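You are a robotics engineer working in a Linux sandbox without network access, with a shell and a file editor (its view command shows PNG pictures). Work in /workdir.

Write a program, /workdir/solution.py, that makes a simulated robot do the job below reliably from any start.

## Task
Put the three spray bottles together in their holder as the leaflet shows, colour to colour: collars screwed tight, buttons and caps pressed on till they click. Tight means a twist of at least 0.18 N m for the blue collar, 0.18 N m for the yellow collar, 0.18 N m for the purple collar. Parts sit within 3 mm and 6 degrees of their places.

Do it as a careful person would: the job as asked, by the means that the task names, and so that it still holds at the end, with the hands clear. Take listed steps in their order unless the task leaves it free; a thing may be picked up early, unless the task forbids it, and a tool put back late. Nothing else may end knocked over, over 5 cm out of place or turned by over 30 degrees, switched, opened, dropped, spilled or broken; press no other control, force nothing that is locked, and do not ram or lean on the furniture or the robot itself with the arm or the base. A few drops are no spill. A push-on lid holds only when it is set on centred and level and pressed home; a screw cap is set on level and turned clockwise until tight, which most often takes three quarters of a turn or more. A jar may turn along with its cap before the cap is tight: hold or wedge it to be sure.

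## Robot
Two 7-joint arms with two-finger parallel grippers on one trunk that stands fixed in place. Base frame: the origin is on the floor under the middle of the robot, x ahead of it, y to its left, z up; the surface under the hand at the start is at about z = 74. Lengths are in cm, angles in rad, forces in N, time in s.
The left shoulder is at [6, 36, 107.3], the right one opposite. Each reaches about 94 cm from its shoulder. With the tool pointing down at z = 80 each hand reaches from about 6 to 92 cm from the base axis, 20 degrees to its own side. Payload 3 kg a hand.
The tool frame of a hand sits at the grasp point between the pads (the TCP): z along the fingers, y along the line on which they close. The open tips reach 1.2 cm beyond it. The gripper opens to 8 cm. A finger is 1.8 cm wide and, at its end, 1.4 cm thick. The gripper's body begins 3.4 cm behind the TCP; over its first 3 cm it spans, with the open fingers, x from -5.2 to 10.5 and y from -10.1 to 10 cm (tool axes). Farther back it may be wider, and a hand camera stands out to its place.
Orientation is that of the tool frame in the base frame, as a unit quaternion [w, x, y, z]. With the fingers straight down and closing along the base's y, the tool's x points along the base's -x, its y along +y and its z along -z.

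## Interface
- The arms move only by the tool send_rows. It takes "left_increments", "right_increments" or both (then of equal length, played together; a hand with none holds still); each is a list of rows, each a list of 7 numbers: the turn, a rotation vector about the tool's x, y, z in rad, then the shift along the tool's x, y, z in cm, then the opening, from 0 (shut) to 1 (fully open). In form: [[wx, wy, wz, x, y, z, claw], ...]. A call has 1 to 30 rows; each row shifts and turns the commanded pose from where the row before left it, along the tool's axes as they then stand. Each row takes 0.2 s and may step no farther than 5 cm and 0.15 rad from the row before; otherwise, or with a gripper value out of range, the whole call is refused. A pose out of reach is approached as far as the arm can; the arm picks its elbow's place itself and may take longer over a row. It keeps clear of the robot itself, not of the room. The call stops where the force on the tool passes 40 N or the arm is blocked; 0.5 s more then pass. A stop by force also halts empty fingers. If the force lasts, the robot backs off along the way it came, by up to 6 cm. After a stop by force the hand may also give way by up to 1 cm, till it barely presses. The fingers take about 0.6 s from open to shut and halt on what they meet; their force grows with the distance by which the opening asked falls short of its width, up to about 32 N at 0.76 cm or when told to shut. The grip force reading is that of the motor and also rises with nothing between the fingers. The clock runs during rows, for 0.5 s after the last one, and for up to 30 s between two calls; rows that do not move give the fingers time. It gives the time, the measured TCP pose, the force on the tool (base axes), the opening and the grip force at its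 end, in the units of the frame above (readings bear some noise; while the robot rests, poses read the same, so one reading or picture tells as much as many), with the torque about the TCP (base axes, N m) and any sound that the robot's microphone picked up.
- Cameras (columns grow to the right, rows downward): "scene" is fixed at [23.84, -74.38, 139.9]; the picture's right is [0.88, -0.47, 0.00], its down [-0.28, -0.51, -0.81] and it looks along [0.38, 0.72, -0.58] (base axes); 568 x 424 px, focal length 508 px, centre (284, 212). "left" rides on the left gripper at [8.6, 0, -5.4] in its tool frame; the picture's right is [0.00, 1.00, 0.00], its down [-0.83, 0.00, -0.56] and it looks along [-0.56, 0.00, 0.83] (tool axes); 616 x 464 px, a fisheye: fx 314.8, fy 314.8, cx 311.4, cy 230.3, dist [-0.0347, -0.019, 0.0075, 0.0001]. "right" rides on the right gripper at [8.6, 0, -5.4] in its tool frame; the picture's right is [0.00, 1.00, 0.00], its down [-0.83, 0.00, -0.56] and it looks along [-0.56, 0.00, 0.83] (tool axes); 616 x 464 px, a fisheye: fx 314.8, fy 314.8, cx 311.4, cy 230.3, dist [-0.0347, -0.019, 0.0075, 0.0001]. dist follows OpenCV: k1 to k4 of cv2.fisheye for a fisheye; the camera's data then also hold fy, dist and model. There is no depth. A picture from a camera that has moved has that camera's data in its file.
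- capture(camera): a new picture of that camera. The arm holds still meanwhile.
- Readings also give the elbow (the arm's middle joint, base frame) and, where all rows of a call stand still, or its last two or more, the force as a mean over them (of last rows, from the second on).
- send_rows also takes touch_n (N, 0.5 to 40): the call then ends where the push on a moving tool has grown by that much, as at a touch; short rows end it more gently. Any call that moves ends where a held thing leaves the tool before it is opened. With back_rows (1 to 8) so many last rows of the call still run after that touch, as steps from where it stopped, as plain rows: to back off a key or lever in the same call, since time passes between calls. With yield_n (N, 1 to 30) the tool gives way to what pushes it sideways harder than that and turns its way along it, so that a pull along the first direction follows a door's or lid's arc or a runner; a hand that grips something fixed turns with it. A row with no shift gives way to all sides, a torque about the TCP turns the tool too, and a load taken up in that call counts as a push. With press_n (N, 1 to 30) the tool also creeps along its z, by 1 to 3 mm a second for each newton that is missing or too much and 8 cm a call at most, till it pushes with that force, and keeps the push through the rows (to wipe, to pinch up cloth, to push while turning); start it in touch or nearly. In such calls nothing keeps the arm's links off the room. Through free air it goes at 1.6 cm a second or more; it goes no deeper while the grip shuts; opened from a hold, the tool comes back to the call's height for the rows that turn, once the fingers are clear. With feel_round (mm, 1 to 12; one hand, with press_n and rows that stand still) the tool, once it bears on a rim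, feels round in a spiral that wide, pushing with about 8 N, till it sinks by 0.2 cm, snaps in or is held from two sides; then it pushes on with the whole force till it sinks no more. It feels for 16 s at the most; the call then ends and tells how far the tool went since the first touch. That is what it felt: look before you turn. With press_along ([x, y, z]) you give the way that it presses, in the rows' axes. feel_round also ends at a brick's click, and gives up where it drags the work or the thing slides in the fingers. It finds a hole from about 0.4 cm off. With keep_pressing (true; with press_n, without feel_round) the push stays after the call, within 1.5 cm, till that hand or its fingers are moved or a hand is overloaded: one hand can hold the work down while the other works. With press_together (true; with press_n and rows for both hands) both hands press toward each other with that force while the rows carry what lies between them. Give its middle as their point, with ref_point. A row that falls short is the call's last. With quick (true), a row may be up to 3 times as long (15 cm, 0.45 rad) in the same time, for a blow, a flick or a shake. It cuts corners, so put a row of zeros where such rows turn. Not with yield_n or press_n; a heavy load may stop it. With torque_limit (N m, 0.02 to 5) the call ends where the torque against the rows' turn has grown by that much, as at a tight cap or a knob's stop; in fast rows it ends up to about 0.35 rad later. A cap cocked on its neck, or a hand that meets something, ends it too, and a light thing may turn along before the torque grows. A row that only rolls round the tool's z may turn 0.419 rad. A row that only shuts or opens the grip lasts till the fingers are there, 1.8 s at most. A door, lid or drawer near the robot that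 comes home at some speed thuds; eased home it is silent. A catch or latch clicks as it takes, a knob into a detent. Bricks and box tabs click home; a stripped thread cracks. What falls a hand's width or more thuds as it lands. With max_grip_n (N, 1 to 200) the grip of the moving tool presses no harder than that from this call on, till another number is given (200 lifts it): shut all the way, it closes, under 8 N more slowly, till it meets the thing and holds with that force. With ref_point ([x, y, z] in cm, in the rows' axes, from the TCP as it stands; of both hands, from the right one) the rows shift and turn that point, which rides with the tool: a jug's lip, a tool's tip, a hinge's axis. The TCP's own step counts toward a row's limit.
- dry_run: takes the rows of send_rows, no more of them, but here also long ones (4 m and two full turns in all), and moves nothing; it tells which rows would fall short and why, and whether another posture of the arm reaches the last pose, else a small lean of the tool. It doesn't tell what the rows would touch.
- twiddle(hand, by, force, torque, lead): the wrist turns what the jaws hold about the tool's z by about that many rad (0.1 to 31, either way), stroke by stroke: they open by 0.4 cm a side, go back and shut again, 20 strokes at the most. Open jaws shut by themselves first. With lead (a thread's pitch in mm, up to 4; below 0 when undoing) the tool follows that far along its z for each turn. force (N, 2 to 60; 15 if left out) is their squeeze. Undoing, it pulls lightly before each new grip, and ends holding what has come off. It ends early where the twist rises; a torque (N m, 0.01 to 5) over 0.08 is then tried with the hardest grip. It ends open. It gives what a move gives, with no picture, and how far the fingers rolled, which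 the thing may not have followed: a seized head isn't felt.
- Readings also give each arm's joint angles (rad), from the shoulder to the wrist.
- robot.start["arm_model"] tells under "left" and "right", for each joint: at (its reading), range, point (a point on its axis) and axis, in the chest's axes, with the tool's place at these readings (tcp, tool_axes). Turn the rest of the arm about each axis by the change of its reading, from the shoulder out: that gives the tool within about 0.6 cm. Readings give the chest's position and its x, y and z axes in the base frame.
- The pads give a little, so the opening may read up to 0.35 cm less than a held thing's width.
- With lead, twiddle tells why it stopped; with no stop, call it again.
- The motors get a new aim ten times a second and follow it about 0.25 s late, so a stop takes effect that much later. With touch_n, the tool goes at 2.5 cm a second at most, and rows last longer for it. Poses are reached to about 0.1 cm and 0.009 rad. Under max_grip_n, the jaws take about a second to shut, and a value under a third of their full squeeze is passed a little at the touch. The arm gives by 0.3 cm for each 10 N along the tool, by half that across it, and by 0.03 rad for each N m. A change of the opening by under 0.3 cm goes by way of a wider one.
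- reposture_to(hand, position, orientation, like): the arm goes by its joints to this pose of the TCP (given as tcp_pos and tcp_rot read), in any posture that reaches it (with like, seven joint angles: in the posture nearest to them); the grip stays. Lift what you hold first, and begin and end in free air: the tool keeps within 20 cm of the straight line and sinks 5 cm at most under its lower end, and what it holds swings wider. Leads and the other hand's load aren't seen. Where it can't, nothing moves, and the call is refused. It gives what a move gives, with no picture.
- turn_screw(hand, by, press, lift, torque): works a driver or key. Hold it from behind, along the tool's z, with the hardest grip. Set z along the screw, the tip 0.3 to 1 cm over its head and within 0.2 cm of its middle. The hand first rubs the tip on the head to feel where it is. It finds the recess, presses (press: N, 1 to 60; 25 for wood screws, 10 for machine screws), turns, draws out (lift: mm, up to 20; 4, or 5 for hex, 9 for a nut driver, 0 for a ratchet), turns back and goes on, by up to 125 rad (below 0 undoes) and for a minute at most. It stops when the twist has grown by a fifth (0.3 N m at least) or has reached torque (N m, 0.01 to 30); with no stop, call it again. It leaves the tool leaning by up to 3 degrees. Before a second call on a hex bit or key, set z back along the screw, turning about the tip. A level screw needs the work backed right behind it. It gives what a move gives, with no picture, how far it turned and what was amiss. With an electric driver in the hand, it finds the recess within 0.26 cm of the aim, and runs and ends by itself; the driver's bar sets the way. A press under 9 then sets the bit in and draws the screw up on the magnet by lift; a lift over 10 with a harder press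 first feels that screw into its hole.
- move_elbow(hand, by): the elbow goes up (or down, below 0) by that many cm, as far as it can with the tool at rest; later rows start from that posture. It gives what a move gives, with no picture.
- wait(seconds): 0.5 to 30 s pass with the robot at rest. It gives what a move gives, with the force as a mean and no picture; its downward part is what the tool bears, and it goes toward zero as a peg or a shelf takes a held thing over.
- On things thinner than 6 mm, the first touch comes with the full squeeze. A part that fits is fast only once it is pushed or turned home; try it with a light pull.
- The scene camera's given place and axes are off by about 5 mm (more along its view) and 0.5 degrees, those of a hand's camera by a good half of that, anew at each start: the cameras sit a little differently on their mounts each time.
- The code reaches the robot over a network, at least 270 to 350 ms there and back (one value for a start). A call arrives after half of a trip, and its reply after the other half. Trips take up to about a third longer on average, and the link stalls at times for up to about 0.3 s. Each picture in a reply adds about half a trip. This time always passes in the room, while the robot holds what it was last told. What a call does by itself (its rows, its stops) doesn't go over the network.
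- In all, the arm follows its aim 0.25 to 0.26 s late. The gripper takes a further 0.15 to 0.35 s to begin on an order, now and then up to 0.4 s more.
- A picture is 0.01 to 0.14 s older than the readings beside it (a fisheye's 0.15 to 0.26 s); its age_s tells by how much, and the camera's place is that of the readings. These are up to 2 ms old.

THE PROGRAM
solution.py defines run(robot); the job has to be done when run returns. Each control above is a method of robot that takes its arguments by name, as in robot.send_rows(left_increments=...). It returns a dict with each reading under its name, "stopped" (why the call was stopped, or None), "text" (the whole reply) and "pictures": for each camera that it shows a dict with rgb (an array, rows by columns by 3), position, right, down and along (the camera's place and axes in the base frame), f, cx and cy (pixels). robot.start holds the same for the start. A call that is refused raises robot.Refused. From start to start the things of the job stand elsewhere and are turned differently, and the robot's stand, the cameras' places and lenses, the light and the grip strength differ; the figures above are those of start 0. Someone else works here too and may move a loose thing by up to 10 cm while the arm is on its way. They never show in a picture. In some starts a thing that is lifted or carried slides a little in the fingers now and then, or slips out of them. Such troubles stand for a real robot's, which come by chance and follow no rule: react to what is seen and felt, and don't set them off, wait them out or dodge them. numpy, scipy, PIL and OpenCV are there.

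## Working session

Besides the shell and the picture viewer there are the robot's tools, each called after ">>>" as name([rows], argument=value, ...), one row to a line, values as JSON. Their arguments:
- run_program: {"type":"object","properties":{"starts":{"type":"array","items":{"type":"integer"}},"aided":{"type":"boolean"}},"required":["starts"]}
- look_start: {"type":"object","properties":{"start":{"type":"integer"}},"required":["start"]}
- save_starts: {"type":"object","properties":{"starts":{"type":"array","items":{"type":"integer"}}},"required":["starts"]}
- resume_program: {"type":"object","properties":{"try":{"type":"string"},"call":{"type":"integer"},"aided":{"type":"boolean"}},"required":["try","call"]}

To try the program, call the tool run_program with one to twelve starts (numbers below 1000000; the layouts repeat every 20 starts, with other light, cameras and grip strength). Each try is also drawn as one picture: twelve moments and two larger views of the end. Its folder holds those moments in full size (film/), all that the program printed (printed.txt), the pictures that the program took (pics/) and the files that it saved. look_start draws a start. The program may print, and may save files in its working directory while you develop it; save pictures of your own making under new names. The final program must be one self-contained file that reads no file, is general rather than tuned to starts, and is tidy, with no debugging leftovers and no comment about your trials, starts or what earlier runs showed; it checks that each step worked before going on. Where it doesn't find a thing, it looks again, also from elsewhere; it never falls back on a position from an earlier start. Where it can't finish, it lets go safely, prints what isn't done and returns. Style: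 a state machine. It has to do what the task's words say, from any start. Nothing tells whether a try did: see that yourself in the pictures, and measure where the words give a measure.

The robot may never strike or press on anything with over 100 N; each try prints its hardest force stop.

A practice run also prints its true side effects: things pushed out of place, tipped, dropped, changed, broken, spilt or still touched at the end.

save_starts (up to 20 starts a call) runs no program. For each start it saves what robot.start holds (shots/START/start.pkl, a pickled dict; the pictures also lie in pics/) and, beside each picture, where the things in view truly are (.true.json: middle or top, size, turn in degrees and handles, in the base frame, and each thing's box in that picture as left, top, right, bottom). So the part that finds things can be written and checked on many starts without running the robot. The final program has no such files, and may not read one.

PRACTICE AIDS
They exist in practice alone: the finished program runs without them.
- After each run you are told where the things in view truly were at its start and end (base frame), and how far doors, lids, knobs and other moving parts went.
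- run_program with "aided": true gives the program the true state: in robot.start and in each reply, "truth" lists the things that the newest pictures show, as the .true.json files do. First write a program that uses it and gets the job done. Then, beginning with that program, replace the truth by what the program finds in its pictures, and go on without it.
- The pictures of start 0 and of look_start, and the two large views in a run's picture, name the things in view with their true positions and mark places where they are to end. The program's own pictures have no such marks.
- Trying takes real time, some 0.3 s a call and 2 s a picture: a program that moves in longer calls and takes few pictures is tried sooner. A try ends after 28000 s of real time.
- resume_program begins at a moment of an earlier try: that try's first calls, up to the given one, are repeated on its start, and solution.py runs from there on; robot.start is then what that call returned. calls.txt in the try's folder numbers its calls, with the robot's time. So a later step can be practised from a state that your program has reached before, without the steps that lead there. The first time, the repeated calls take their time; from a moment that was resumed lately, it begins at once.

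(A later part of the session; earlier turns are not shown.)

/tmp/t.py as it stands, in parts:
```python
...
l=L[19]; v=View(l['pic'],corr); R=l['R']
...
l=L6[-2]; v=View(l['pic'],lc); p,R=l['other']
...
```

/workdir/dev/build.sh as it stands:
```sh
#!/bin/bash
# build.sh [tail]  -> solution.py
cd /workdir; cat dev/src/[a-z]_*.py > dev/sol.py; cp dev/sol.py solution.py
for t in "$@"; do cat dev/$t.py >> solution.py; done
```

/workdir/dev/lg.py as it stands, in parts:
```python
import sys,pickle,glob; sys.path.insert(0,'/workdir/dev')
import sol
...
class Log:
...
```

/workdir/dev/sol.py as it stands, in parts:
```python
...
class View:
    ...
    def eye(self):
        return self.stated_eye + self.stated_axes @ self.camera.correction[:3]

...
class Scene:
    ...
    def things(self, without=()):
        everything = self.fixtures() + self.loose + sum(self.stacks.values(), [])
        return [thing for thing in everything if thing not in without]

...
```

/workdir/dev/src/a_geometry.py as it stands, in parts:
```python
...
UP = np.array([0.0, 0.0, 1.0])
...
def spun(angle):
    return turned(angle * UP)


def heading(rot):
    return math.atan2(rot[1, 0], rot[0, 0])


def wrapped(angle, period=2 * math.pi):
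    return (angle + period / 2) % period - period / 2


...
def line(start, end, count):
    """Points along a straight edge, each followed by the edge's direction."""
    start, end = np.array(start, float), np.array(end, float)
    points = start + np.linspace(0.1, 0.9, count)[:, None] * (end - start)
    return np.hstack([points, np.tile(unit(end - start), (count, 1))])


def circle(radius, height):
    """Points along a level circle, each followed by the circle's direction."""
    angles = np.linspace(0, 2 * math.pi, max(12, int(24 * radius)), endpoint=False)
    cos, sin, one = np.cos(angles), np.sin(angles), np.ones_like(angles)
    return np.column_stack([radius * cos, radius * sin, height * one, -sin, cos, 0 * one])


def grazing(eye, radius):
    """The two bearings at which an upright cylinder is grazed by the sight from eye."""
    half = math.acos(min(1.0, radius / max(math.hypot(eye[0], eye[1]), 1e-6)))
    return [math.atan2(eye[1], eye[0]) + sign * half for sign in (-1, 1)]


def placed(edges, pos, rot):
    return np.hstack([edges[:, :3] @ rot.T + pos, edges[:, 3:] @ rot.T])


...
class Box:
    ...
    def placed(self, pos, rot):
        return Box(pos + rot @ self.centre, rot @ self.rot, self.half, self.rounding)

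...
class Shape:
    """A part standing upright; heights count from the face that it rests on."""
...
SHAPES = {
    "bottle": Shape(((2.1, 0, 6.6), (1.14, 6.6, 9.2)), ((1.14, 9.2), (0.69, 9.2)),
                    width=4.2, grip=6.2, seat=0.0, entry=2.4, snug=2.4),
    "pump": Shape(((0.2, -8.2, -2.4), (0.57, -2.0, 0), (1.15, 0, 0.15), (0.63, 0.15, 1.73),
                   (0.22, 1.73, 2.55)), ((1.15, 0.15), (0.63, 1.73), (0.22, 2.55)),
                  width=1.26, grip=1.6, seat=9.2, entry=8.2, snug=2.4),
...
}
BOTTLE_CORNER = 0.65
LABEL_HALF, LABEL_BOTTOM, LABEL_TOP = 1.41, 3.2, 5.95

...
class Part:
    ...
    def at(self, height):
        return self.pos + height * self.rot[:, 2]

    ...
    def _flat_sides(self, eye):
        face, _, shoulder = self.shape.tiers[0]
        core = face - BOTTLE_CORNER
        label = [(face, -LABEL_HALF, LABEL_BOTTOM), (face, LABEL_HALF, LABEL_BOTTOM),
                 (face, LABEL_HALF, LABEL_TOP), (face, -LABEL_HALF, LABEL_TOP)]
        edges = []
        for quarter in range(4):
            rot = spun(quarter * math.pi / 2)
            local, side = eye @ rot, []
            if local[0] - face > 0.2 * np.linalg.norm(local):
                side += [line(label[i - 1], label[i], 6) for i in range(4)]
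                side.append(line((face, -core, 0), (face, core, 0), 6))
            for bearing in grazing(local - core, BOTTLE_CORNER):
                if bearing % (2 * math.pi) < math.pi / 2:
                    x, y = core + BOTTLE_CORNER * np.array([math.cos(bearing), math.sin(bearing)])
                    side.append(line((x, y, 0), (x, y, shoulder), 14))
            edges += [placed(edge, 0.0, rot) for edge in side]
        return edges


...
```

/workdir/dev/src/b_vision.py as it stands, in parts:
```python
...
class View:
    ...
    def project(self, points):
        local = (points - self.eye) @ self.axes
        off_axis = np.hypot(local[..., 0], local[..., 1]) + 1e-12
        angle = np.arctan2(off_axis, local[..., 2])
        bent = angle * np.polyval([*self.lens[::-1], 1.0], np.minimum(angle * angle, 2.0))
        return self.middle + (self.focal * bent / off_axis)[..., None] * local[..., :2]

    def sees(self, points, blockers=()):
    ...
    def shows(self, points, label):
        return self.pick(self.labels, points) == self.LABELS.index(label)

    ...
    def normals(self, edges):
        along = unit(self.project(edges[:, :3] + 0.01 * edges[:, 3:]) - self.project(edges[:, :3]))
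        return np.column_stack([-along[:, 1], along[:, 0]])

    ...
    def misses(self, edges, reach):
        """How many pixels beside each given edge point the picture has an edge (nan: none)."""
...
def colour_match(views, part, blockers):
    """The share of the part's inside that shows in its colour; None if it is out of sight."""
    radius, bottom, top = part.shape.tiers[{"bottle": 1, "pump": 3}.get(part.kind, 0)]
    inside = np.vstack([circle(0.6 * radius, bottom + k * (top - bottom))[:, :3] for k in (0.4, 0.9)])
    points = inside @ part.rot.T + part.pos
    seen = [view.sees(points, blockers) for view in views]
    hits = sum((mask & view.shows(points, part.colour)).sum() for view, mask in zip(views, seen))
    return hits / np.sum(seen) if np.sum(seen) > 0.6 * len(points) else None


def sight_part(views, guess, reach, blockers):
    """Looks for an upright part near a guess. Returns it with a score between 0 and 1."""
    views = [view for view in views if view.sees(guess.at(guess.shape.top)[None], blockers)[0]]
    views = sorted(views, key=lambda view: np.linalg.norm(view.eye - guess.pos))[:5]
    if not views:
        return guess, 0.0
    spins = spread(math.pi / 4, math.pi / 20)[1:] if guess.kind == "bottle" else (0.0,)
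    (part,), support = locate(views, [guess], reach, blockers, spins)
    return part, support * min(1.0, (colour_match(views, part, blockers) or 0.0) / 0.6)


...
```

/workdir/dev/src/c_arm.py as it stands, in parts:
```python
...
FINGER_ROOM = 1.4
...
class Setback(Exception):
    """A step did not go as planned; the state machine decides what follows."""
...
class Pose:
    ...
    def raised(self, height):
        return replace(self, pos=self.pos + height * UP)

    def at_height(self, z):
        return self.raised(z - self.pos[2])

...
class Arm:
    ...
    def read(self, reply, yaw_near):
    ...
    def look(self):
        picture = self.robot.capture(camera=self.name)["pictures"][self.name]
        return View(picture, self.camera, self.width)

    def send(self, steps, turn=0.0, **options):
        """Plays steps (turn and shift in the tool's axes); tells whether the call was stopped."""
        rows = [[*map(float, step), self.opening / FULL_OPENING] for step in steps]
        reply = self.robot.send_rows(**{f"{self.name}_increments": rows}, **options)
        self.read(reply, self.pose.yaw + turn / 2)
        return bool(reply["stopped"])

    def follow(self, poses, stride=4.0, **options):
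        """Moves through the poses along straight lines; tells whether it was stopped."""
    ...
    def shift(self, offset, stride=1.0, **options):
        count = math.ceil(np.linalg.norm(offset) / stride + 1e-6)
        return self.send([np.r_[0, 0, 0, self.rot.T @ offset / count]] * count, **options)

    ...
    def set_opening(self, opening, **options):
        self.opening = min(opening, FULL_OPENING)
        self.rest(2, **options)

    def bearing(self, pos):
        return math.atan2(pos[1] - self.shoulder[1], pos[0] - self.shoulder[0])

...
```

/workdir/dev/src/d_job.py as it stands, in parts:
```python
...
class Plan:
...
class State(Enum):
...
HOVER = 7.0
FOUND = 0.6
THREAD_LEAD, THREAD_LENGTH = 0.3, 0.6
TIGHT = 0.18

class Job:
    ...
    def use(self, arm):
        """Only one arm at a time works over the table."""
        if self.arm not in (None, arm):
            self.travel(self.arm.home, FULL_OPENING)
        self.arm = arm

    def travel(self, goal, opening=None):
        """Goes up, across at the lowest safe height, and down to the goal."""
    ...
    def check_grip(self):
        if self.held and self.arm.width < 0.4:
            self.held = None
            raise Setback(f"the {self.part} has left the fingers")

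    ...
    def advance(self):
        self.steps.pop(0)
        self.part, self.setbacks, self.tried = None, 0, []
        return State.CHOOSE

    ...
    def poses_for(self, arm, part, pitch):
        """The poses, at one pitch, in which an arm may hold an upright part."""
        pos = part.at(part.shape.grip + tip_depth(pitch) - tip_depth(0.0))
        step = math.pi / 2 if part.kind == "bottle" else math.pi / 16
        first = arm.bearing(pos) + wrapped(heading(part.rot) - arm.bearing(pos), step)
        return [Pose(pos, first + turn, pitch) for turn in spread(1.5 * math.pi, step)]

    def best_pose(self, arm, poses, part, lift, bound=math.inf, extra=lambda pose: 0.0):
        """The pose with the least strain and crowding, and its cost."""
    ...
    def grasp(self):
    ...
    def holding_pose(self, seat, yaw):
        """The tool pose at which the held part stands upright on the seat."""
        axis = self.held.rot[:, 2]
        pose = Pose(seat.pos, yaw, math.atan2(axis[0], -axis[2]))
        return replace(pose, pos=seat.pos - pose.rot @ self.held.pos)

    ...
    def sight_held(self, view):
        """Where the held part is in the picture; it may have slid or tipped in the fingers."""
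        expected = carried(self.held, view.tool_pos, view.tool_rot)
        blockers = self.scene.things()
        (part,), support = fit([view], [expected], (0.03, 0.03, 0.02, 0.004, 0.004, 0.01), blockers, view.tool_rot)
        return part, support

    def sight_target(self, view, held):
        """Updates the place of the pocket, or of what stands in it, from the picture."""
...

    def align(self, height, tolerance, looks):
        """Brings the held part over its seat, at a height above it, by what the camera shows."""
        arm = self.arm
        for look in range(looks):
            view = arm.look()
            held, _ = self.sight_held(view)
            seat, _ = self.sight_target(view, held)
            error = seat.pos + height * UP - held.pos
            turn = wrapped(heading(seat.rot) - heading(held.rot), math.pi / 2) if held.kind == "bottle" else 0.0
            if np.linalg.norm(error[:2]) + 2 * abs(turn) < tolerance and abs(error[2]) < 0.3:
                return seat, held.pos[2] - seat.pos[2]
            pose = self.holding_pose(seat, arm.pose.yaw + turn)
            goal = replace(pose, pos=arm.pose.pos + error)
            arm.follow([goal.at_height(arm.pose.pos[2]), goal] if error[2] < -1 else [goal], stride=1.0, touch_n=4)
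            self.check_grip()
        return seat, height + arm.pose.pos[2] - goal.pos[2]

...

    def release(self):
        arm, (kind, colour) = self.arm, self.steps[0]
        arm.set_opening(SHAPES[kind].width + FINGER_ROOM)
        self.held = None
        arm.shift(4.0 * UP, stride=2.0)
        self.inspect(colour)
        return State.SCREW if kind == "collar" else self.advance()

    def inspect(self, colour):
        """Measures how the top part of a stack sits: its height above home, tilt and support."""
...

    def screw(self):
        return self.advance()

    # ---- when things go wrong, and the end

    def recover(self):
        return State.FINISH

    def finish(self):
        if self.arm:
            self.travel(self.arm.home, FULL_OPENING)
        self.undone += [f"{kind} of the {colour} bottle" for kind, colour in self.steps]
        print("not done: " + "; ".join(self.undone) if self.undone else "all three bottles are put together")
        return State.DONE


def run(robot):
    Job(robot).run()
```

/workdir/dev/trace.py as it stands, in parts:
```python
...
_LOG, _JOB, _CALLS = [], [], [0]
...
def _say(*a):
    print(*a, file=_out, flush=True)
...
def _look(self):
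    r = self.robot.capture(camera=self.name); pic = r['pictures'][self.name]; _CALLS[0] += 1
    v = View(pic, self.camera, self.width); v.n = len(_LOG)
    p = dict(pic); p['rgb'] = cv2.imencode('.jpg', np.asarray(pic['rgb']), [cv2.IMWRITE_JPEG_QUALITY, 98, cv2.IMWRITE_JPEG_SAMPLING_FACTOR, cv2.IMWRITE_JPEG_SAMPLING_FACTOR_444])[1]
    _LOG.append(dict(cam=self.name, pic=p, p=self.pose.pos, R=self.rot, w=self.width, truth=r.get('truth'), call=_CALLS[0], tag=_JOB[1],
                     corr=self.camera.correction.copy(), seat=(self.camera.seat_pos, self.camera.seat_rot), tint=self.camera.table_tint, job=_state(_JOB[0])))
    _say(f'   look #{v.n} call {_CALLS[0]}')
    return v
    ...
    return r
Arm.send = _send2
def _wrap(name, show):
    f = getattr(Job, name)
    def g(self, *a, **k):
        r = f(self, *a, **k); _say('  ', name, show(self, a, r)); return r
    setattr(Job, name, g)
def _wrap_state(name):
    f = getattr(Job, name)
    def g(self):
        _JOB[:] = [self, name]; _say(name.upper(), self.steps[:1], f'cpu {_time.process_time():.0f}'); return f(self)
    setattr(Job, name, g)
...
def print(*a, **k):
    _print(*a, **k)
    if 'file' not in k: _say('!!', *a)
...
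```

View /tmp/a.png

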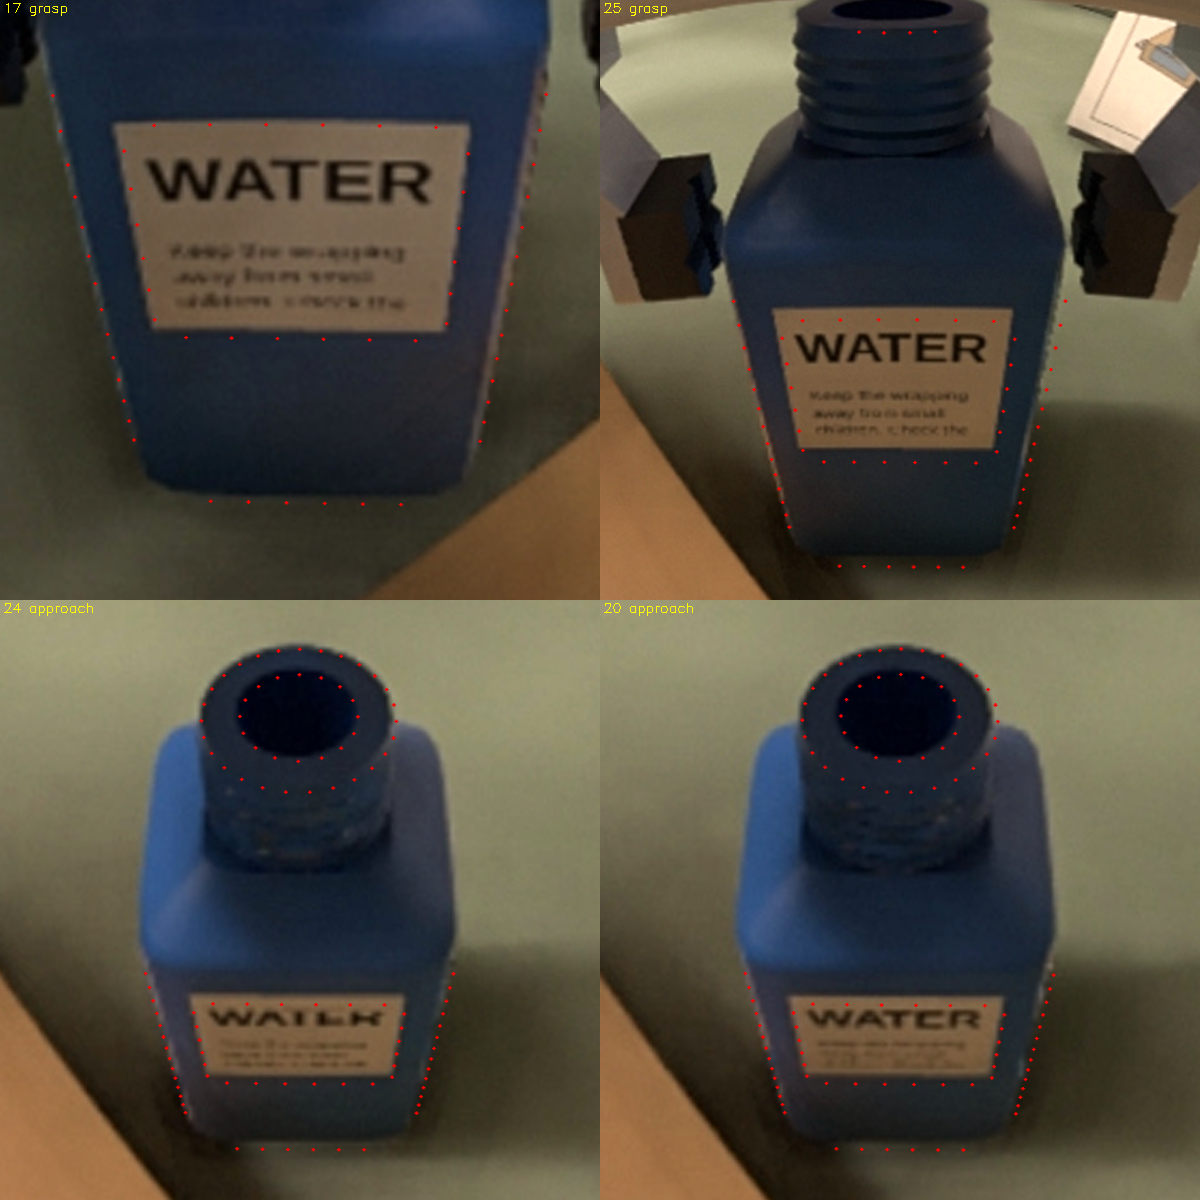

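```bash
cd /workdir; cat > dev/fitb.py <<'E'
import sys; sys.path.insert(0,'/workdir/dev')
from lg import *
from scipy.optimize import least_squares
L=Log('012'); V=[L[i] for i in range(8,30)]
sc=L[16].scene
B=[p for p in sc.loose if p.kind=='bottle']
names=['face','corner','lh','lb','lt','lface','foot','rn','ri','top']
P0=np.array([2.1,0.65,1.45,3.3,6.05,2.1,0.3,1.14,0.69,9.2])
def outline(P,eye,keep=None):
    face,corner,lh,lb,lt,lface,foot,rn,ri,top=P; core=face-corner
    label=[(lface,-lh,lb),(lface,lh,lb),(lface,lh,lt),(lface,-lh,lt)]
    E=[circle(1.14,top)*[rn/1.14,rn/1.14,1,1,1,1],circle(0.69,top)*[ri/.69,ri/.69,1,1,1,1]]; ok=[np.ones(len(e),bool) for e in E]; g=[np.full(len(E[0]),0),np.full(len(E[1]),1)]
    for q in range(4):
        rot=spun(q*math.pi/2); loc=eye@rot
        vis=loc[0]-2.1>0.2*np.linalg.norm(loc)
        S=[line(label[i-1],label[i],8) for i in range(4)]+[line((face,-1.3,foot),(face,1.3,foot),8)]; o=[vis]*5; gg=[2,3,2,4,5]
        for b in grazing(loc-core,corner):
            x,y=core+corner*np.array([math.cos(b),math.sin(b)]); S.append(line((x,y,0.3),(x,y,6.4),14)); o.append(b%(2*math.pi)<math.pi/2); gg.append(6)
        for s,a,c in zip(S,o,gg): E.append(placed(s,0.0,rot)); ok.append(np.full(len(s),a)); g.append(np.full(len(s),c))
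    return np.vstack(E),np.concatenate(ok),np.concatenate(g)
X=np.r_[P0,np.concatenate([[b.pos[0],b.pos[1],heading(b.rot)] for b in B])]
def ed(X,v,k):
    x,y,a=X[10+3*k:13+3*k]; pos=np.array([x,y,74.]); rot=spun(a)
    e,ok,g=outline(X[:10],(v.eye-pos)@rot); return placed(e,pos,rot),ok,g
for it,reach in enumerate((4,3,2.5,2,2)):
    obs=[]
    for v in V:
        for k,b in enumerate(B):
            if np.linalg.norm(v.eye-b.pos)>32: continue
            e,ok,g=ed(X,v,k); ok&=v.sees(e[:,:3],[t for t in sc.things() if t is not b])
            if ok.sum()<10: continue
            m=np.full(len(e),np.nan); m[ok]=v.misses(e[ok],reach); ok&=np.isfinite(m)
            n=v.normals(e[ok]); obs.append((v,k,ok,v.project(e[ok,:3])+m[ok,None]*n,n,g[ok]))
    def res(X): return np.concatenate([((v.project(ed(X,v,k)[0][ok,:3])-uv)*n).sum(1) for v,k,ok,uv,n,g in obs])
    r=least_squares(res,X,loss='cauchy',f_scale=0.5,max_nfev=8); X=r.x
    print(dict(zip(names,X[:10].round(3))),X[10:],len(r.fun),np.median(abs(r.fun)))
G=np.concatenate([o[5] for o in obs])
for g in range(7): print(g,(G==g).sum(),np.median(abs(r.fun[G==g])).round(2),np.mean(abs(r.fun[G==g])<1).round(2))
print([(t['name'],t['centre'],t['yaw']) for t in L[3].truth+L[5].truth+L[16].truth if 'bottle' in t['name']])
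E
time python3 dev/fitb.py
```

```text
{'face': np.float64(2.056), 'corner': np.float64(0.6), 'lh': np.float64(1.407), 'lb': np.float64(3.523), 'lt': np.float64(6.164), 'lface': np.float64(2.113), 'foot': np.float64(0.279), 'rn': np.float64(1.125), 'ri': np.float64(0.695), 'top': np.float64(9.251)} [ 51.68  -7.18  -0.7   59.07 -20.23   0.68  38.99  10.34  -0.08] 4244 0.3184347888287117
{'face': np.float64(2.051), 'corner': np.float64(0.575), 'lh': np.float64(1.407), 'lb': np.float64(3.527), 'lt': np.float64(6.164), 'lface': np.float64(2.112), 'foot': np.float64(0.276), 'rn': np.float64(1.126), 'ri': np.float64(0.694), 'top': np.float64(9.252)} [ 51.68  -7.18  -0.7   59.06 -20.22   0.68  38.99  10.34  -0.08] 4232 0.32183521614956206
{'face': np.float64(2.054), 'corner': np.float64(0.583), 'lh': np.float64(1.407), 'lb': np.float64(3.528), 'lt': np.float64(6.165), 'lface': np.float64(2.112), 'foot': np.float64(0.281), 'rn': np.float64(1.125), 'ri': np.float64(0.694), 'top': np.float64(9.252)} [ 51.68  -7.18  -0.7   59.06 -20.22   0.68  38.99  10.34  -0.08] 4222 0.31862627435988833
{'face': np.float64(2.055), 'corner': np.float64(0.578), 'lh': np.float64(1.407), 'lb': np.float64(3.529), 'lt': np.float64(6.167), 'lface': np.float64(2.112), 'foot': np.float64(0.284), 'rn': np.float64(1.125), 'ri': np.float64(0.694), 'top': np.float64(9.252)} [ 51.68  -7.18  -0.7   59.06 -20.22   0.68  38.99  10.33  -0.08] 4197 0.3117634518759349
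{'face': np.float64(2.055), 'corner': np.float64(0.576), 'lh': np.float64(1.407), 'lb': np.float64(3.53), 'lt': np.float64(6.167), 'lface': np.float64(2.112), 'foot': np.float64(0.284), 'rn': np.float64(1.125), 'ri': np.float64(0.694), 'top': np.float64(9.252)} [ 51.68  -7.18  -0.7   59.06 -20.22   0.68  38.99  10.33  -0.08] 4192 0.31163600598506724
0 810 0.36 0.89
1 496 0.25 0.96
2 695 0.26 0.96
3 378 0.23 0.94
4 310 0.24 0.95
5 393 0.29 0.91
6 1110 0.4 0.85
[('blue bottle', [51.7, -7.2, 78.6], 50.0), ('yellow bottle', [59.1, -20.3, 78.6], 39.0), ('purple bottle', [38.9, 10.4, 78.6], 85.0), ('blue bottle', [51.7, -7.2, 78.6], 50.0), ('yellow bottle', [59.1, -20.3, 78.6], 39.0), ('purple bottle', [38.9, 10.4, 78.6], 85.0), ('blue bottle', [51.7, -7.2, 78.6], 50.0), ('yellow bottle', [59.1, -20.3, 78.6], 39.0), ('purple bottle', [38.9, 10.4, 78.6], 85.0)]
real	0m34.991s
user	0m36.794s
sys	0m0.897s
```

```bash
cd /workdir; grep -l twiddle runs/*/solution.py; for r in 005_start0 006_start0 007_start8; do echo == $r; cut -c1-330 runs/$r/printed.txt | grep -i -E "twid|screw|turn|torq|snap|cap|stroke" | head -24; done
```

```text
runs/004_start0/solution.py
== 005_start0
turn t=190.2 p=[58.8   1.42 85.28] dp=[0. 0. 0.] dR=[-0.002 -0.001 -0.018] f=[-0.2  0.2  0.7] m=[0.   0.02 0.  ] w=3.37 g=31.8 stop=None []
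turn t=192.3 p=[58.82  1.45 85.29] dp=[0.02 0.03 0.01] dR=[-0.002 -0.001 -0.041] f=[-1.1 -0.7 -0.6] m=[ 0.02  0.01 -0.04] w=3.37 g=32.0 stop=None []
turn t=194.3 p=[58.81  1.44 85.29] dp=[0.01 0.02 0.01] dR=[-0.002 -0.001 -0.058] f=[-0.1 -1.  -0.2] m=[ 0.    0.02 -0.01] w=3.37 g=31.8 stop=None []
turn t=196.4 p=[58.8   1.43 85.29] dp=[0.   0.01 0.01] dR=[-0.002 -0.    -0.074] f=[-0.4  0.9  0.7] m=[0.02 0.02 0.23] w=3.37 g=32.1 stop=None []
turn t=198.5 p=[58.8   1.45 85.31] dp=[0.   0.03 0.03] dR=[-0.     0.001 -0.091] f=[ 0.1 -0.8 -3.1] m=[-0.01  0.01  0.24] w=3.37 g=32.1 stop=None []
turn t=200.5 p=[58.81  1.44 85.32] dp=[0.01 0.02 0.04] dR=[-0.     0.001 -0.109] f=[0.3 0.  0.1] m=[ 0.02 -0.03  0.32] w=3.37 g=31.8 stop=None []
== 006_start0
push t=223.8 p=[58.7   1.4  87.13] dp=[ 0.   -0.06  0.07] dR=[0. 0. 0.] f=[0.4 0.2 2.9] m=[-0.01 -0.06 -0.02] w=1.4 g=31.7 stop=None ['heard: snap']
== 007_start8
```

```bash
cd /workdir; cut -c1-420 runs/004_start0/printed.txt | tail -32; grep -n -B3 -A8 twiddle runs/004_start0/solution.py | tail -50; cut -c1-260 runs/005_start0/printed.txt | tail -30; cut -c1-260 runs/006_start0/printed.txt | tail -24
```

```text
in t=24.0 p=[58.71  1.47 80.93] dp=[0. 0. 0.] dR=[0. 0. 0.] f=[-0.3 -1.2  0.3] m=[ 0.01 -0.04 -0.03] w=4.14 g=31.0 stop=stopped in row 8 (left hand): the force on the tool changed by as much as was asked; the commanded pose now lies on the row's line, as far along as the tool got ["stopped in row 8 (left hand): the force on the tool changed by as much as was asked; the commanded pose now lies on the row's line, as fa
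in t=25.4 p=[58.72  1.49 80.94] dp=[0.01 0.02 0.01] dR=[0. 0. 0.] f=[ 0.3 -0.6  0.5] m=[-0.01 -0.01  0.  ] w=4.14 g=31.5 stop=None []
open t=27.4 p=[58.72  1.49 80.93] dp=[0.01 0.02 0.  ] dR=[0. 0. 0.] f=[-0.4 -0.6 -0.8] m=[ 0.01 -0.01  0.03] w=6.34 g=0.0 stop=None []
[{'name': 'blue bottle', 'centre': [58.7, 1.5, 79.4], 'size': [4.2, 4.2, 9.2], 'yaw': 90.0, 'tilt': 0, 'foot_top_z': [74.8, 84.0]}]
   servo [0.   0.03 0.03] [-0.002  0.002  0.003]
   servo [0.   0.03 0.04] [-0.002  0.002  0.003]
   servo [ 0.01  0.   -0.01] [ 0.002 -0.002 -0.003]
grip t=43.1 p=[ 71.92 -32.8   85.31] dp=[-0.08  0.17  0.01] dR=[ 0. -0.  0.] f=[-0.4 -0.5  0.8] m=[-0.01  0.01 -0.02] w=1.22 g=32.1 stop=None []
lift t=45.6 p=[ 71.89 -32.58  96.96] dp=[-0.01  0.22 -0.04] dR=[ 0. -0.  0.] f=[-0.9 -1.1 -1.3] m=[0.03 0.   0.01] w=1.22 g=31.8 stop=None []
   servo [-0.05   0.025  0.04 ] [0.    0.002 0.   ]
   servo [ 0.05  -0.025  0.04 ] [0.    0.002 0.   ]
   servo [0.04  0.045 0.01 ] [0.    0.002 0.   ]
   servo [ 0.03   0.015 -0.09 ] [0.    0.002 0.   ]
in t=60.1 p=[58.84  1.53 85.6 ] dp=[0. 0. 0.] dR=[0. 0. 0.] f=[ 0.   0.5 -0.5] m=[-0.04 -0.03  0.01] w=1.22 g=31.0 stop=stopped in row 7 (right hand): the force on the tool changed by as much as was asked; the commanded pose now lies on the row's line, as far along as the tool got ["stopped in row 7 (right hand): the force on the tool changed by as much as was asked; the commanded pose now lies on the row's line, as 
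in t=61.4 p=[58.85  1.53 85.6 ] dp=[0.01 0.   0.  ] dR=[0. 0. 0.] f=[-0.3 -0.5  0.3] m=[-0.02  0.    0.01] w=1.22 g=32.1 stop=None []
open t=63.7 p=[58.84  1.53 85.6 ] dp=[0. 0. 0.] dR=[-0.004 -0.008  0.   ] f=[ 0.  -0.5 -0.5] m=[-0.04 -0.02 -0.02] w=4.0 g=0.2 stop=None []
[{'name': 'spray pump', 'centre': [58.8, 1.5, 81.2], 'size': [2.3, 2.3, 10.8], 'yaw': -89.0, 'tilt': 0, 'foot_top_z': [75.8, 86.6]}, {'name': 'spray pump', 'centre': [73.6, -38.1, 80.9], 'size': [2.3, 2.3, 10.8], 'yaw': -73.0, 'tilt': 0, 'foot_top_z': [75.5, 86.3]}, {'name': 'spray pump', 'centre': [75.2, -43.3, 80.9], 'size': [2.3, 2.3, 10.8], 'yaw': -73.0, 'tilt': 0, 'foot_top_z': [75.5, 86.3]}]
   servo [ 0.14  0.07 -0.11] [0.004 0.004 0.002]
   servo [0.08 0.   0.03] [-0.003 -0.006  0.002]
   servo [-0.01  0.01 -0.03] [-0.004  0.001 -0.005]
grip t=81.0 p=[70.71 -2.66 75.49] dp=[-0.47 -0.12  0.06] dR=[-0.001 -0.001 -0.001] f=[-1.4  0.4  0.5] m=[0.01 0.03 0.  ] w=3.39 g=32.0 stop=None []
lift t=83.4 p=[70.38 -2.14 92.08] dp=[-0.22  0.46  0.08] dR=[-0.001 -0.001 -0.001] f=[-0.5  0.   0.2] m=[0.   0.02 0.  ] w=3.39 g=32.5 stop=None []
   servo [-0.05   0.015 -0.07 ] [-0.002  0.     0.002]
   servo [-0.04   0.035  0.05 ] [-0.002  0.     0.002]
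in t=94.2 p=[58.85  1.41 84.86] dp=[0. 0. 0.] dR=[0. 0. 0.] f=[0.  0.3 0.1] m=[ 0.05 -0.05  0.01] w=3.39 g=31.9 stop=stopped in row 9 (left hand): the force on the tool changed by as much as was asked; the commanded pose now lies on the row's line, as far along as the tool got ["stopped in row 9 (left hand): the force on the tool changed by as much as was asked; the commanded pose now lies on the row's line, as far a
in t=95.5 p=[58.85  1.41 84.86] dp=[0. 0. 0.] dR=[0. 0. 0.] f=[-0.2  0.3  0.6] m=[ 0.01 -0.05  0.01] w=3.39 g=31.9 stop=None []
twiddle t=116.4 p=[58.73  1.51 84.59] dp=[-0.12  0.1  -0.27] dR=[0.    0.006 3.12 ] f=[ 0.4 -0.7  0.1] m=[ 0.03  0.01 -0.02] w=5.19 g=0.0 stop=None ['fingers rolled: 6.301', 'strokes: 3']
[{'name': 'blue collar', 'centre': [58.8, 1.5, 84.2], 'size': [3.5, 3.5, 2.3], 'yaw': -170.0, 'tilt': 0, 'foot_top_z': [83.1, 85.4]}]
twiddle t=146.8 p=[58.74  1.52 84.38] dp=[-0.11  0.11 -0.48] dR=[ 0.006 -0.003  3.106] f=[0.7 0.5 0.3] m=[ 0.    0.   -0.01] w=5.15 g=0.1 stop=None ['fingers rolled: 6.301', 'strokes: 3']
[{'name': 'blue collar', 'centre': [58.8, 1.5, 83.9], 'size': [3.5, 3.5, 2.3], 'yaw': -169.0, 'tilt': 0, 'foot_top_z': [82.8, 85.1]}]
twiddle t=161.2 p=[58.72  1.52 84.37] dp=[-0.13  0.11 -0.49] dR=[ 0.001 -0.003  2.755] f=[-0.2  0.   0. ] m=[ 0.02 -0.01 -0.02] w=5.16 g=0.1 stop=the twist at the wrist rose to the torque asked for ['fingers rolled: 0.209', 'strokes: 2', 'stopped: the twist at the wrist rose to the torque asked for']
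[{'name': 'blue collar', 'centre': [58.8, 1.5, 83.9], 'size': [3.5, 3.5, 2.3], 'yaw': 176.0, 'tilt': 0, 'foot_top_z': [82.8, 85.1]}]
86-    L.move(L.cp+[0,0,-5],step=0.5,touch_n=4); say(L,'in'); L.wait(); say(L,'in'); L.shot('collar_on')
87-    savelog()
88-    for i in range(3):
89:        r=robot.twiddle(hand='left',by=6.3,force=20,torque=0.25,lead=3); L.take(r); say(L,'twiddle'); L.shot('collar_tw'); print(find(LOG[-1],'blue collar'))
90-    savelog()
push t=272.5 p=[56.83 -1.29 89.01] dp=[-0.05 -0.06  0.15] dR=[-0.006  0.004 -0.   ] f=[-1.  0.  0.] m=[ 0.   -0.01  0.02] w=1.38 g=32.3 stop=None ['stops so far: 4, the hardest at 54 N']
push t=274.1 p=[56.87 -1.3  88.86] dp=[-0.01 -0.07  0.1 ] dR=[-0.006  0.004 -0.   ] f=[-0.2  0.6 -0.4] m=[-0.01 -0.05  0.01] w=1.38 g=32.0 stop=None ['stops so far: 4, the hardest at 54 N']
push t=275.7 p=[56.86 -1.29 88.73] dp=[-0.02 -0.06  0.07] dR=[-0.006  0.004 -0.   ] f=[ 0.  -0.3 -0.2] m=[-0.02 -0.02 -0.02] w=1.38 g=32.0 stop=None ['stops so far: 4, the hardest at 54 N']
push t=277.4 p=[56.94 -1.21 88.55] dp=[ 0.06  0.02 -0.01] dR=[-0.006  0.004 -0.   ] f=[ 1.5 -0.2  0.1] m=[-0.02 -0.01 -0.03] w=1.38 g=32.2 stop=None ['stops so far: 4, the hardest at 54 N']
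push t=279.0 p=[56.92 -1.19 88.44] dp=[ 0.04  0.04 -0.02] dR=[-0.006  0.004 -0.   ] f=[-1.2 -0.9 -0.4] m=[ 0.02 -0.01  0.  ] w=1.38 g=31.4 stop=None ['stops so far: 4, the hardest at 54 N']
push t=280.7 p=[56.92 -1.19 88.44] dp=[0.04 0.04 0.08] dR=[-0.006  0.004 -0.   ] f=[ 0.1  0.3 -0.6] m=[-0.03  0.01 -0.01] w=1.38 g=31.9 stop=None ['stops so far: 4, the hardest at 54 N']
[([64.0, -32.3, 74.7], 20.0, 0, [74.0, 75.5]), ([63.1, -27.4, 74.7], -64.0, 0, [74.0, 75.5]), ([57.1, -1.1, 87.8], 174.0, 15, [86.8, 88.8])]
[([64.0, -32.3, 74.7], 20.0, 0, [74.0, 75.5]), ([63.1, -27.4, 74.7], -64.0, 0, [74.0, 75.5]), ([43.1, -5.2, 74.7], -139.0, 93, [73.8, 75.6])]
   servo [-0.01  0.13 -0.12] [-0.003  0.008  0.   ]
   servo [-0.03  0.07 -0.03] [-0.003  0.008  0.   ]
grip t=298.5 p=[ 50.41 -30.25  76.81] dp=[ 0.02 -0.14  0.36] dR=[-0.008  0.004 -0.001] f=[ 1.1 -1.9  4.7] m=[-0.09 -0.02  0.  ] w=3.08 g=31.9 stop=None ['stops so far: 4, the hardest at 54 N']
   servo [ 0.13  -0.155  0.   ] [ 0.055 -0.003 -0.02 ]
touch t=310.0 p=[58.89  1.33 90.88] dp=[0. 0. 0.] dR=[0. 0. 0.] f=[-1.1 -3.2  0.2] m=[ 0.19 -0.02 -0.07] w=3.05 g=32.3 stop=stopped in row 3 (right hand): the force on the tool changed by as much  ['stops so far: 6, the hardest at 54 N']
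[([58.9, 1.6, 90.1], -59.0, 14, [87.7, 92.4])]
push t=312.1 p=[58.86  1.34 90.81] dp=[-0.03  0.01  0.03] dR=[ 0.004 -0.     0.002] f=[ 0.  -1.3  0.2] m=[ 0.15 -0.01  0.  ] w=3.05 g=31.9 stop=None ['stops so far: 6, the hardest at 54 N']
push t=313.8 p=[58.89  1.32 90.71] dp=[ 0.   -0.01  0.03] dR=[-0.    -0.     0.002] f=[-0.2 -1.   0.8] m=[0.03 0.01 0.02] w=3.05 g=32.3 stop=None ['stops so far: 6, the hardest at 54 N']
push t=315.4 p=[58.86  1.33 90.61] dp=[-0.03  0.    0.03] dR=[-0.002 -0.     0.002] f=[ 0.4 -0.2  0.6] m=[-0.04  0.    0.02] w=3.05 g=31.6 stop=None ['stops so far: 6, the hardest at 54 N']
push t=317.1 p=[58.89  1.34 90.5 ] dp=[0.   0.01 0.02] dR=[-0.002 -0.     0.002] f=[ 0.   0.2 -1.2] m=[ 0.   -0.02  0.03] w=3.05 g=31.6 stop=None ['stops so far: 6, the hardest at 54 N']
push t=318.8 p=[58.87  1.33 90.36] dp=[-0.02  0.   -0.02] dR=[-0.002 -0.     0.002] f=[-0.5 -1.1  0. ] m=[-0.02 -0.02  0.  ] w=3.05 g=32.9 stop=None ['stops so far: 6, the hardest at 54 N']
push t=320.4 p=[58.98  1.29 90.27] dp=[ 0.09 -0.04 -0.01] dR=[-0.002 -0.     0.002] f=[-0.5 -0.4 -0.6] m=[0.01 0.01 0.  ] w=3.05 g=31.9 stop=None ['stops so far: 6, the hardest at 54 N']
push t=322.1 p=[58.87  1.31 90.18] dp=[-0.02 -0.02 -0.  ] dR=[-0.002 -0.     0.002] f=[ 0.4 -0.7  0.2] m=[ 0.01 -0.02  0.  ] w=3.05 g=32.3 stop=None ['stops so far: 6, the hardest at 54 N']
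push t=323.7 p=[58.86  1.32 90.18] dp=[-0.03 -0.01  0.1 ] dR=[-0.002 -0.     0.002] f=[-0.7 -0.1 -0.1] m=[ 0.03 -0.03 -0.02] w=3.05 g=31.7 stop=None ['stops so far: 6, the hardest at 54 N']
push t=325.4 p=[58.88  1.32 90.07] dp=[-0.01 -0.01  0.09] dR=[-0.002 -0.     0.002] f=[ 0.4 -0.2 -0.5] m=[ 0.    0.   -0.02] w=3.05 g=32.1 stop=None ['stops so far: 6, the hardest at 54 N']
push t=327.0 p=[58.91  1.31 89.96] dp=[ 0.02 -0.02  0.08] dR=[-0.002 -0.     0.002] f=[ 0.1 -0.8 -0.4] m=[-0.03  0.04  0.  ] w=3.05 g=32.3 stop=None ['stops so far: 6, the hardest at 54 N']
push t=328.7 p=[58.91  1.33 89.87] dp=[0.02 0.   0.09] dR=[-0.002 -0.     0.002] f=[-0.2 -0.1  0.2] m=[-0.03  0.    0.01] w=3.05 g=31.5 stop=None ['stops so far: 6, the hardest at 54 N']
push t=330.3 p=[58.94  1.4  89.77] dp=[0.05 0.07 0.09] dR=[-0.002 -0.     0.002] f=[-0.1 -0.1 -0.8] m=[ 0.06 -0.01  0.01] w=3.05 g=32.1 stop=None ['stops so far: 6, the hardest at 54 N']
push t=332.0 p=[58.98  1.25 89.67] dp=[ 0.09 -0.08  0.09] dR=[-0.002 -0.     0.002] f=[-0.2 -0.2  0.7] m=[ 0.    0.01 -0.03] w=3.05 g=31.7 stop=None ['stops so far: 6, the hardest at 54 N']
push t=333.6 p=[58.95  1.4  89.66] dp=[0.06 0.07 0.18] dR=[-0.002 -0.     0.002] f=[-0.7  1.4 -0.1] m=[0.   0.01 0.02] w=3.05 g=32.1 stop=None ['stops so far: 6, the hardest at 54 N']
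[([58.9, 1.6, 88.8], -59.0, 14, [86.5, 91.2])]
[([58.8, 2.4, 86.7], -62.0, 17, [84.3, 89.1])]
[([64.0, -32.3, 74.7], 20.0, 0, [74.0, 75.5]), ([63.1, -27.4, 74.7], -64.0, 0, [74.0, 75.5]), ([58.7, 1.5, 86.6], 168.0, 0, [85.8, 87.3])]
[([64.0, -32.3, 74.7], 20.0, 0, [74.0, 75.5]), ([63.1, -27.4, 74.7], -64.0, 0, [74.0, 75.5]), ([58.7, 1.4, 86.6], 168.0, 0, [85.8, 87.3])]
   servo [-0.08  0.04 -0.01] [0. 0. 0.]
   servo [-0.08  0.05 -0.08] [0. 0. 0.]
grip t=253.5 p=[ 50.33 -30.16  76.53] dp=[ 0.08 -0.04 -0.05] dR=[0. 0. 0.] f=[-0.2 -0.8  0.9] m=[0.   0.02 0.  ] w=3.03 g=31.8 stop=None []
   servo [-0.01  -0.105  0.02 ] [0. 0. 0.]
touch t=266.9 p=[58.93  1.21 87.6 ] dp=[0. 0. 0.] dR=[0. 0. 0.] f=[ 0.3 -0.1  0.4] m=[ 0.04  0.03 -0.01] w=3.03 g=31.8 stop=stopped in row 14 (right hand): the force on the tool changed by as much []
[([58.9, 1.2, 86.9], -54.0, 0, [85.1, 88.8])]
push t=269.0 p=[58.9   1.16 87.6 ] dp=[-0.03 -0.05  0.1 ] dR=[ 0.002  0.    -0.   ] f=[ 0.8 -0.1  2. ] m=[ 0.04 -0.02 -0.01] w=3.03 g=32.0 stop=None []
push t=270.7 p=[58.92  1.21 87.58] dp=[-0.01  0.    0.18] dR=[0. 0. 0.] f=[-0.7  0.   4.2] m=[-0.01  0.07 -0.01] w=3.03 g=32.1 stop=None []
push t=272.3 p=[58.89  1.24 87.59] dp=[-0.04  0.03  0.29] dR=[0. 0. 0.] f=[-0.6  0.4  4.6] m=[ 0.05  0.01 -0.04] w=3.03 g=32.0 stop=None []
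push t=274.0 p=[58.91  1.21 87.58] dp=[-0.02  0.    0.38] dR=[ 0.002  0.    -0.   ] f=[-0.1  0.1  5.5] m=[0.03 0.04 0.02] w=3.03 g=32.1 stop=None []
push t=275.6 p=[58.96  1.25 87.58] dp=[0.03 0.04 0.48] dR=[ 0.002  0.    -0.   ] f=[-0.6 -0.8  7.9] m=[0.01 0.09 0.  ] w=3.03 g=32.2 stop=None []
push t=277.3 p=[59.    1.28 87.56] dp=[0.07 0.07 0.56] dR=[ 0.002 -0.     0.002] f=[-1.2 -1.5  9.7] m=[-0.01  0.11  0.02] w=3.03 g=32.2 stop=None []
push t=279.0 p=[59.    1.29 87.56] dp=[0.07 0.08 0.66] dR=[ 0.004 -0.002 -0.   ] f=[ 0.8 -1.  11.7] m=[0.05 0.13 0.03] w=3.03 g=32.2 stop=None []
push t=280.6 p=[59.02  1.33 87.55] dp=[0.09 0.12 0.75] dR=[ 0.006 -0.002 -0.   ] f=[-0.5 -2.2 14.9] m=[0.07 0.12 0.  ] w=3.03 g=32.3 stop=None []
push t=282.3 p=[59.08  1.36 87.53] dp=[0.15 0.15 0.83] dR=[ 0.006 -0.002 -0.   ] f=[-0.6 -1.5 17.2] m=[ 0.03  0.15 -0.02] w=3.03 g=32.1 stop=None []
push t=283.9 p=[59.09  1.36 87.52] dp=[0.16 0.15 0.92] dR=[ 0.006 -0.002 -0.   ] f=[ 0.5 -2.  16.2] m=[0.06 0.13 0.03] w=3.03 g=31.9 stop=None []
push t=285.6 p=[59.11  1.35 87.51] dp=[0.18 0.14 1.01] dR=[ 0.008 -0.004 -0.   ] f=[-0.6 -0.9 17.8] m=[0.12 0.23 0.  ] w=3.03 g=32.1 stop=None []
push t=287.2 p=[59.22  1.34 87.43] dp=[0.29 0.13 1.03] dR=[ 0.008 -0.004 -0.   ] f=[ 1.1 -0.8 20.8] m=[ 0.16  0.12 -0.04] w=3.02 g=31.7 stop=None []
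push t=288.9 p=[59.25  1.36 87.41] dp=[0.32 0.15 1.11] dR=[ 0.008 -0.006 -0.   ] f=[ 0.3 -1.7 21.4] m=[ 0.13  0.18 -0.01] w=3.02 g=32.1 stop=None []
push t=290.5 p=[59.22  1.32 87.39] dp=[0.29 0.11 1.19] dR=[ 0.01  -0.008 -0.   ] f=[ 1.4 -0.3 23.1] m=[ 0.18  0.16 -0.02] w=3.02 g=31.6 stop=None []
[([59.2, 1.3, 86.8], -53.0, 4, [84.8, 88.8])]
[([58.8, 1.5, 86.5], -58.0, 0, [84.6, 88.4])]
```

```bash
cd /workdir; python3 - <<'E'
import re
def sub(path, old, new, n=1):
    s=open(path).read(); assert s.count(old)>=1, old; open(path,'w').write(s.replace(old,new) if n==0 else s.replace(old,new,n))
g='dev/src/a_geometry.py'; v='dev/src/b_vision.py'; j='dev/src/d_job.py'; a='dev/src/c_arm.py'
sub(g,'''    "bottle": Shape(((2.1, 0, 6.6), (1.14, 6.6, 9.2)), ((1.14, 9.2), (0.69, 9.2)),''','''    "bottle": Shape(((2.06, 0, 6.6), (1.13, 6.6, 9.24)), ((1.125, 9.24), (0.695, 9.24)),''')
sub(g,'''BOTTLE_CORNER = 0.65
LABEL_HALF, LABEL_BOTTOM, LABEL_TOP = 1.41, 3.2, 5.95''','''BOTTLE_CORNER, BOTTLE_HEEL = 0.58, 0.28
LABEL_FACE, LABEL_HALF, LABEL_BOTTOM, LABEL_TOP = 2.11, 1.41, 3.53, 6.17''')
sub(g,'''        label = [(face, -LABEL_HALF, LABEL_BOTTOM), (face, LABEL_HALF, LABEL_BOTTOM),
                 (face, LABEL_HALF, LABEL_TOP), (face, -LABEL_HALF, LABEL_TOP)]''','''        label = [(LABEL_FACE, y * LABEL_HALF, z)
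                 for y, z in ((-1, LABEL_BOTTOM), (1, LABEL_BOTTOM), (1, LABEL_TOP), (-1, LABEL_TOP))]''')
sub(g,'''side.append(line((face, -core, 0), (face, core, 0), 6))''','''side.append(line((face, -core, BOTTLE_HEEL), (face, core, BOTTLE_HEEL), 6))''')
sub(v,'''    radius, bottom, top = part.shape.tiers[{"bottle": 1, "pump": 3}.get(part.kind, 0)]
    inside = np.vstack([circle(0.6 * radius, bottom + k * (top - bottom))[:, :3] for k in (0.4, 0.9)])
''','''    radius, bottom, top = part.shape.tiers[{"bottle": 1, "pump": 3}.get(part.kind, 0)]
    heights = (0.0, 0.5) if part.kind == "bottle" else (0.4, 0.9)
    inside = np.vstack([circle(0.6 * radius, bottom + k * (top - bottom))[:, :3] for k in heights])
''')
sub(v,'''view.sees(guess.at(guess.shape.top)[None], blockers)[0]]''','''view.sees(guess.at(0.7 * guess.shape.top)[None], blockers)[0]]''')
s=open(j).read()
i0=s.index('    def align(self'); i1=s.index('    def release(self')
s=s[:i0]+'''    def align(self, height):
        """Brings the held part over its seat, at a height above it, by what the camera shows.

        Returns the seat and the height of the grasp point at which the part is home.
        """
        arm = self.arm
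        for _ in range(4):
            view = arm.look()
            held, _ = self.sight_held(view)
            seat, _ = self.sight_target(view, held)
            error = seat.pos + height * UP - held.pos
            home = arm.pose.pos[2] + error[2] - height
            turn = wrapped(heading(seat.rot) - heading(held.rot), math.pi / 2) if held.kind == "bottle" else 0.0
            if np.linalg.norm(error[:2]) + 2 * abs(turn) < ALIGNED and abs(error[2]) < 0.4:
                break
            pose = self.holding_pose(seat, arm.pose.yaw + turn)
            goal = replace(pose, pos=arm.pose.pos + error)
            arm.follow([goal.at_height(arm.pose.pos[2]), goal] if error[2] < -1 else [goal], stride=1.0, touch_n=4)
            self.check_grip()
        return seat, home

    def seat(self):
        arm, (kind, colour) = self.arm, self.steps[0]
        shape = SHAPES[kind]
        rest = THREAD_LENGTH if kind == "collar" else 0.0
        force = 10 if kind in ("button", "cap") else 4
        down = (arm.rot.T @ -UP).tolist()
        for attempt in range(4):
            seat, home = self.align(shape.snug + 0.4)
            home += rest
            arm.shift((home - 0.6 - arm.pose.pos[2]) * UP, stride=0.3, touch_n=force)
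            self.check_grip()
            if arm.pose.pos[2] > home + 0.2:
                arm.shift(0.3 * UP)
                arm.rest(2, press_n=force + 4, feel_round=3, press_along=down)
                self.check_grip()
            if arm.pose.pos[2] < home + 0.2:
                self.scene.stacks[colour].append(replace(seat, pos=seat.pos + rest * UP))
                return State.RELEASE
            arm.shift((home + shape.snug + 0.4 - arm.pose.pos[2]) * UP)
        raise Setback(f"the {self.part} does not go home")

'''+s[i1:]
s=s.replace('''    def screw(self):
        return self.advance()
''','''    def screw(self):
        scene, (kind, colour) = self.scene, self.steps[0]
        collar = scene.stacks[colour][-1]
        plans = [Plan(arm, *self.best_pose(arm, self.poses_for(arm, collar, 0.0), collar, HOVER)) for arm in self.arms]
        plan = min(plans, key=lambda plan: plan.cost + 0.5 * (plan.arm is not self.arm))
        self.use(plan.arm)
        arm = self.arm
        self.travel(plan.grasp.raised(3.5), collar.shape.width + FINGER_ROOM)
        self.inspect(colour)
        collar = scene.stacks[colour][-1]
        arm.follow([replace(plan.grasp, pos=collar.at(collar.shape.grip))], stride=1.0, touch_n=4)
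        arm.twiddle(16.0, 0.25)
        arm.set_opening(0.0, max_grip_n=200)
        for k in range(12):
            arm.send([[0, 0, 0.02, 0, 0, 0]] + [[0] * 6] * 2)
            if arm.twist_felt > 0.28:
                break
        arm.set_opening(collar.shape.width + FINGER_ROOM)
        collar.pos = collar.pos - THREAD_LENGTH * UP
        arm.shift(4.0 * UP, stride=2.0)
        self.inspect(colour)
        return self.advance()
''')
s=s.replace('FOUND = 0.6\n','FOUND = 0.6\nALIGNED = 0.1\n')
open(j,'w').write(s)
sub(a,'''    def bearing(self, pos):''','''    def twiddle(self, angle, torque):
        """Screws in what stands between the fingers; tells whether the twist rose to the torque."""
        reply = self.robot.twiddle(hand=self.name, by=angle, force=20, torque=torque, lead=10 * THREAD_LEAD)
        self.read(reply, self.bearing(self.pose.pos) + self.side * reply[f"{self.name}_joint angles"][6])
        return bool(reply["stopped"])

    def bearing(self, pos):''')
t='dev/trace.py'
sub(t,'''Arm.send = _send2
''','''Arm.send = _send2
_tw = Arm.twiddle
def _tw2(self, *a):
    r = _tw(self, *a); _CALLS[0] += 1
    ex = [l[:160] for l in self.reply['text'].split('\\n') if not l.startswith(('time_s', 'left_', 'right_', 'chest', 'left joints', 'right joints', 'stops so far'))]
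    _say(f"   twiddle {_CALLS[0]} t={self.reply['time_s']} p={self.pose.pos} y={self.pose.yaw:.2f} w={self.width}", *ex, [k for k in self.reply if not k.startswith(('left', 'right'))])
    return r
Arm.twiddle = _tw2
''')
sub(t,'''    _say(f'   look #{v.n} call {_CALLS[0]}')''','''    tr = ''
    job = _JOB[0]
    if r.get('truth') and job.part and _JOB[1] not in ('map', 'search'):
        ts = [t for t in r['truth'] if job.part.kind in t['name'] and 'stand' not in t['name']]
        if ts:
            t = min(ts, key=lambda t: np.linalg.norm(np.array(t['centre']) - self.pose.pos)); tr = f"TRUE {t['centre']} foot {t['foot_top_z'][0]} yaw {t['yaw']} tilt {t['tilt']}"
    _say(f'   look #{v.n} call {_CALLS[0]}', tr)''')
E
dev/build.sh trace; python3 -c "import solution"
```

```text
(no output)
```

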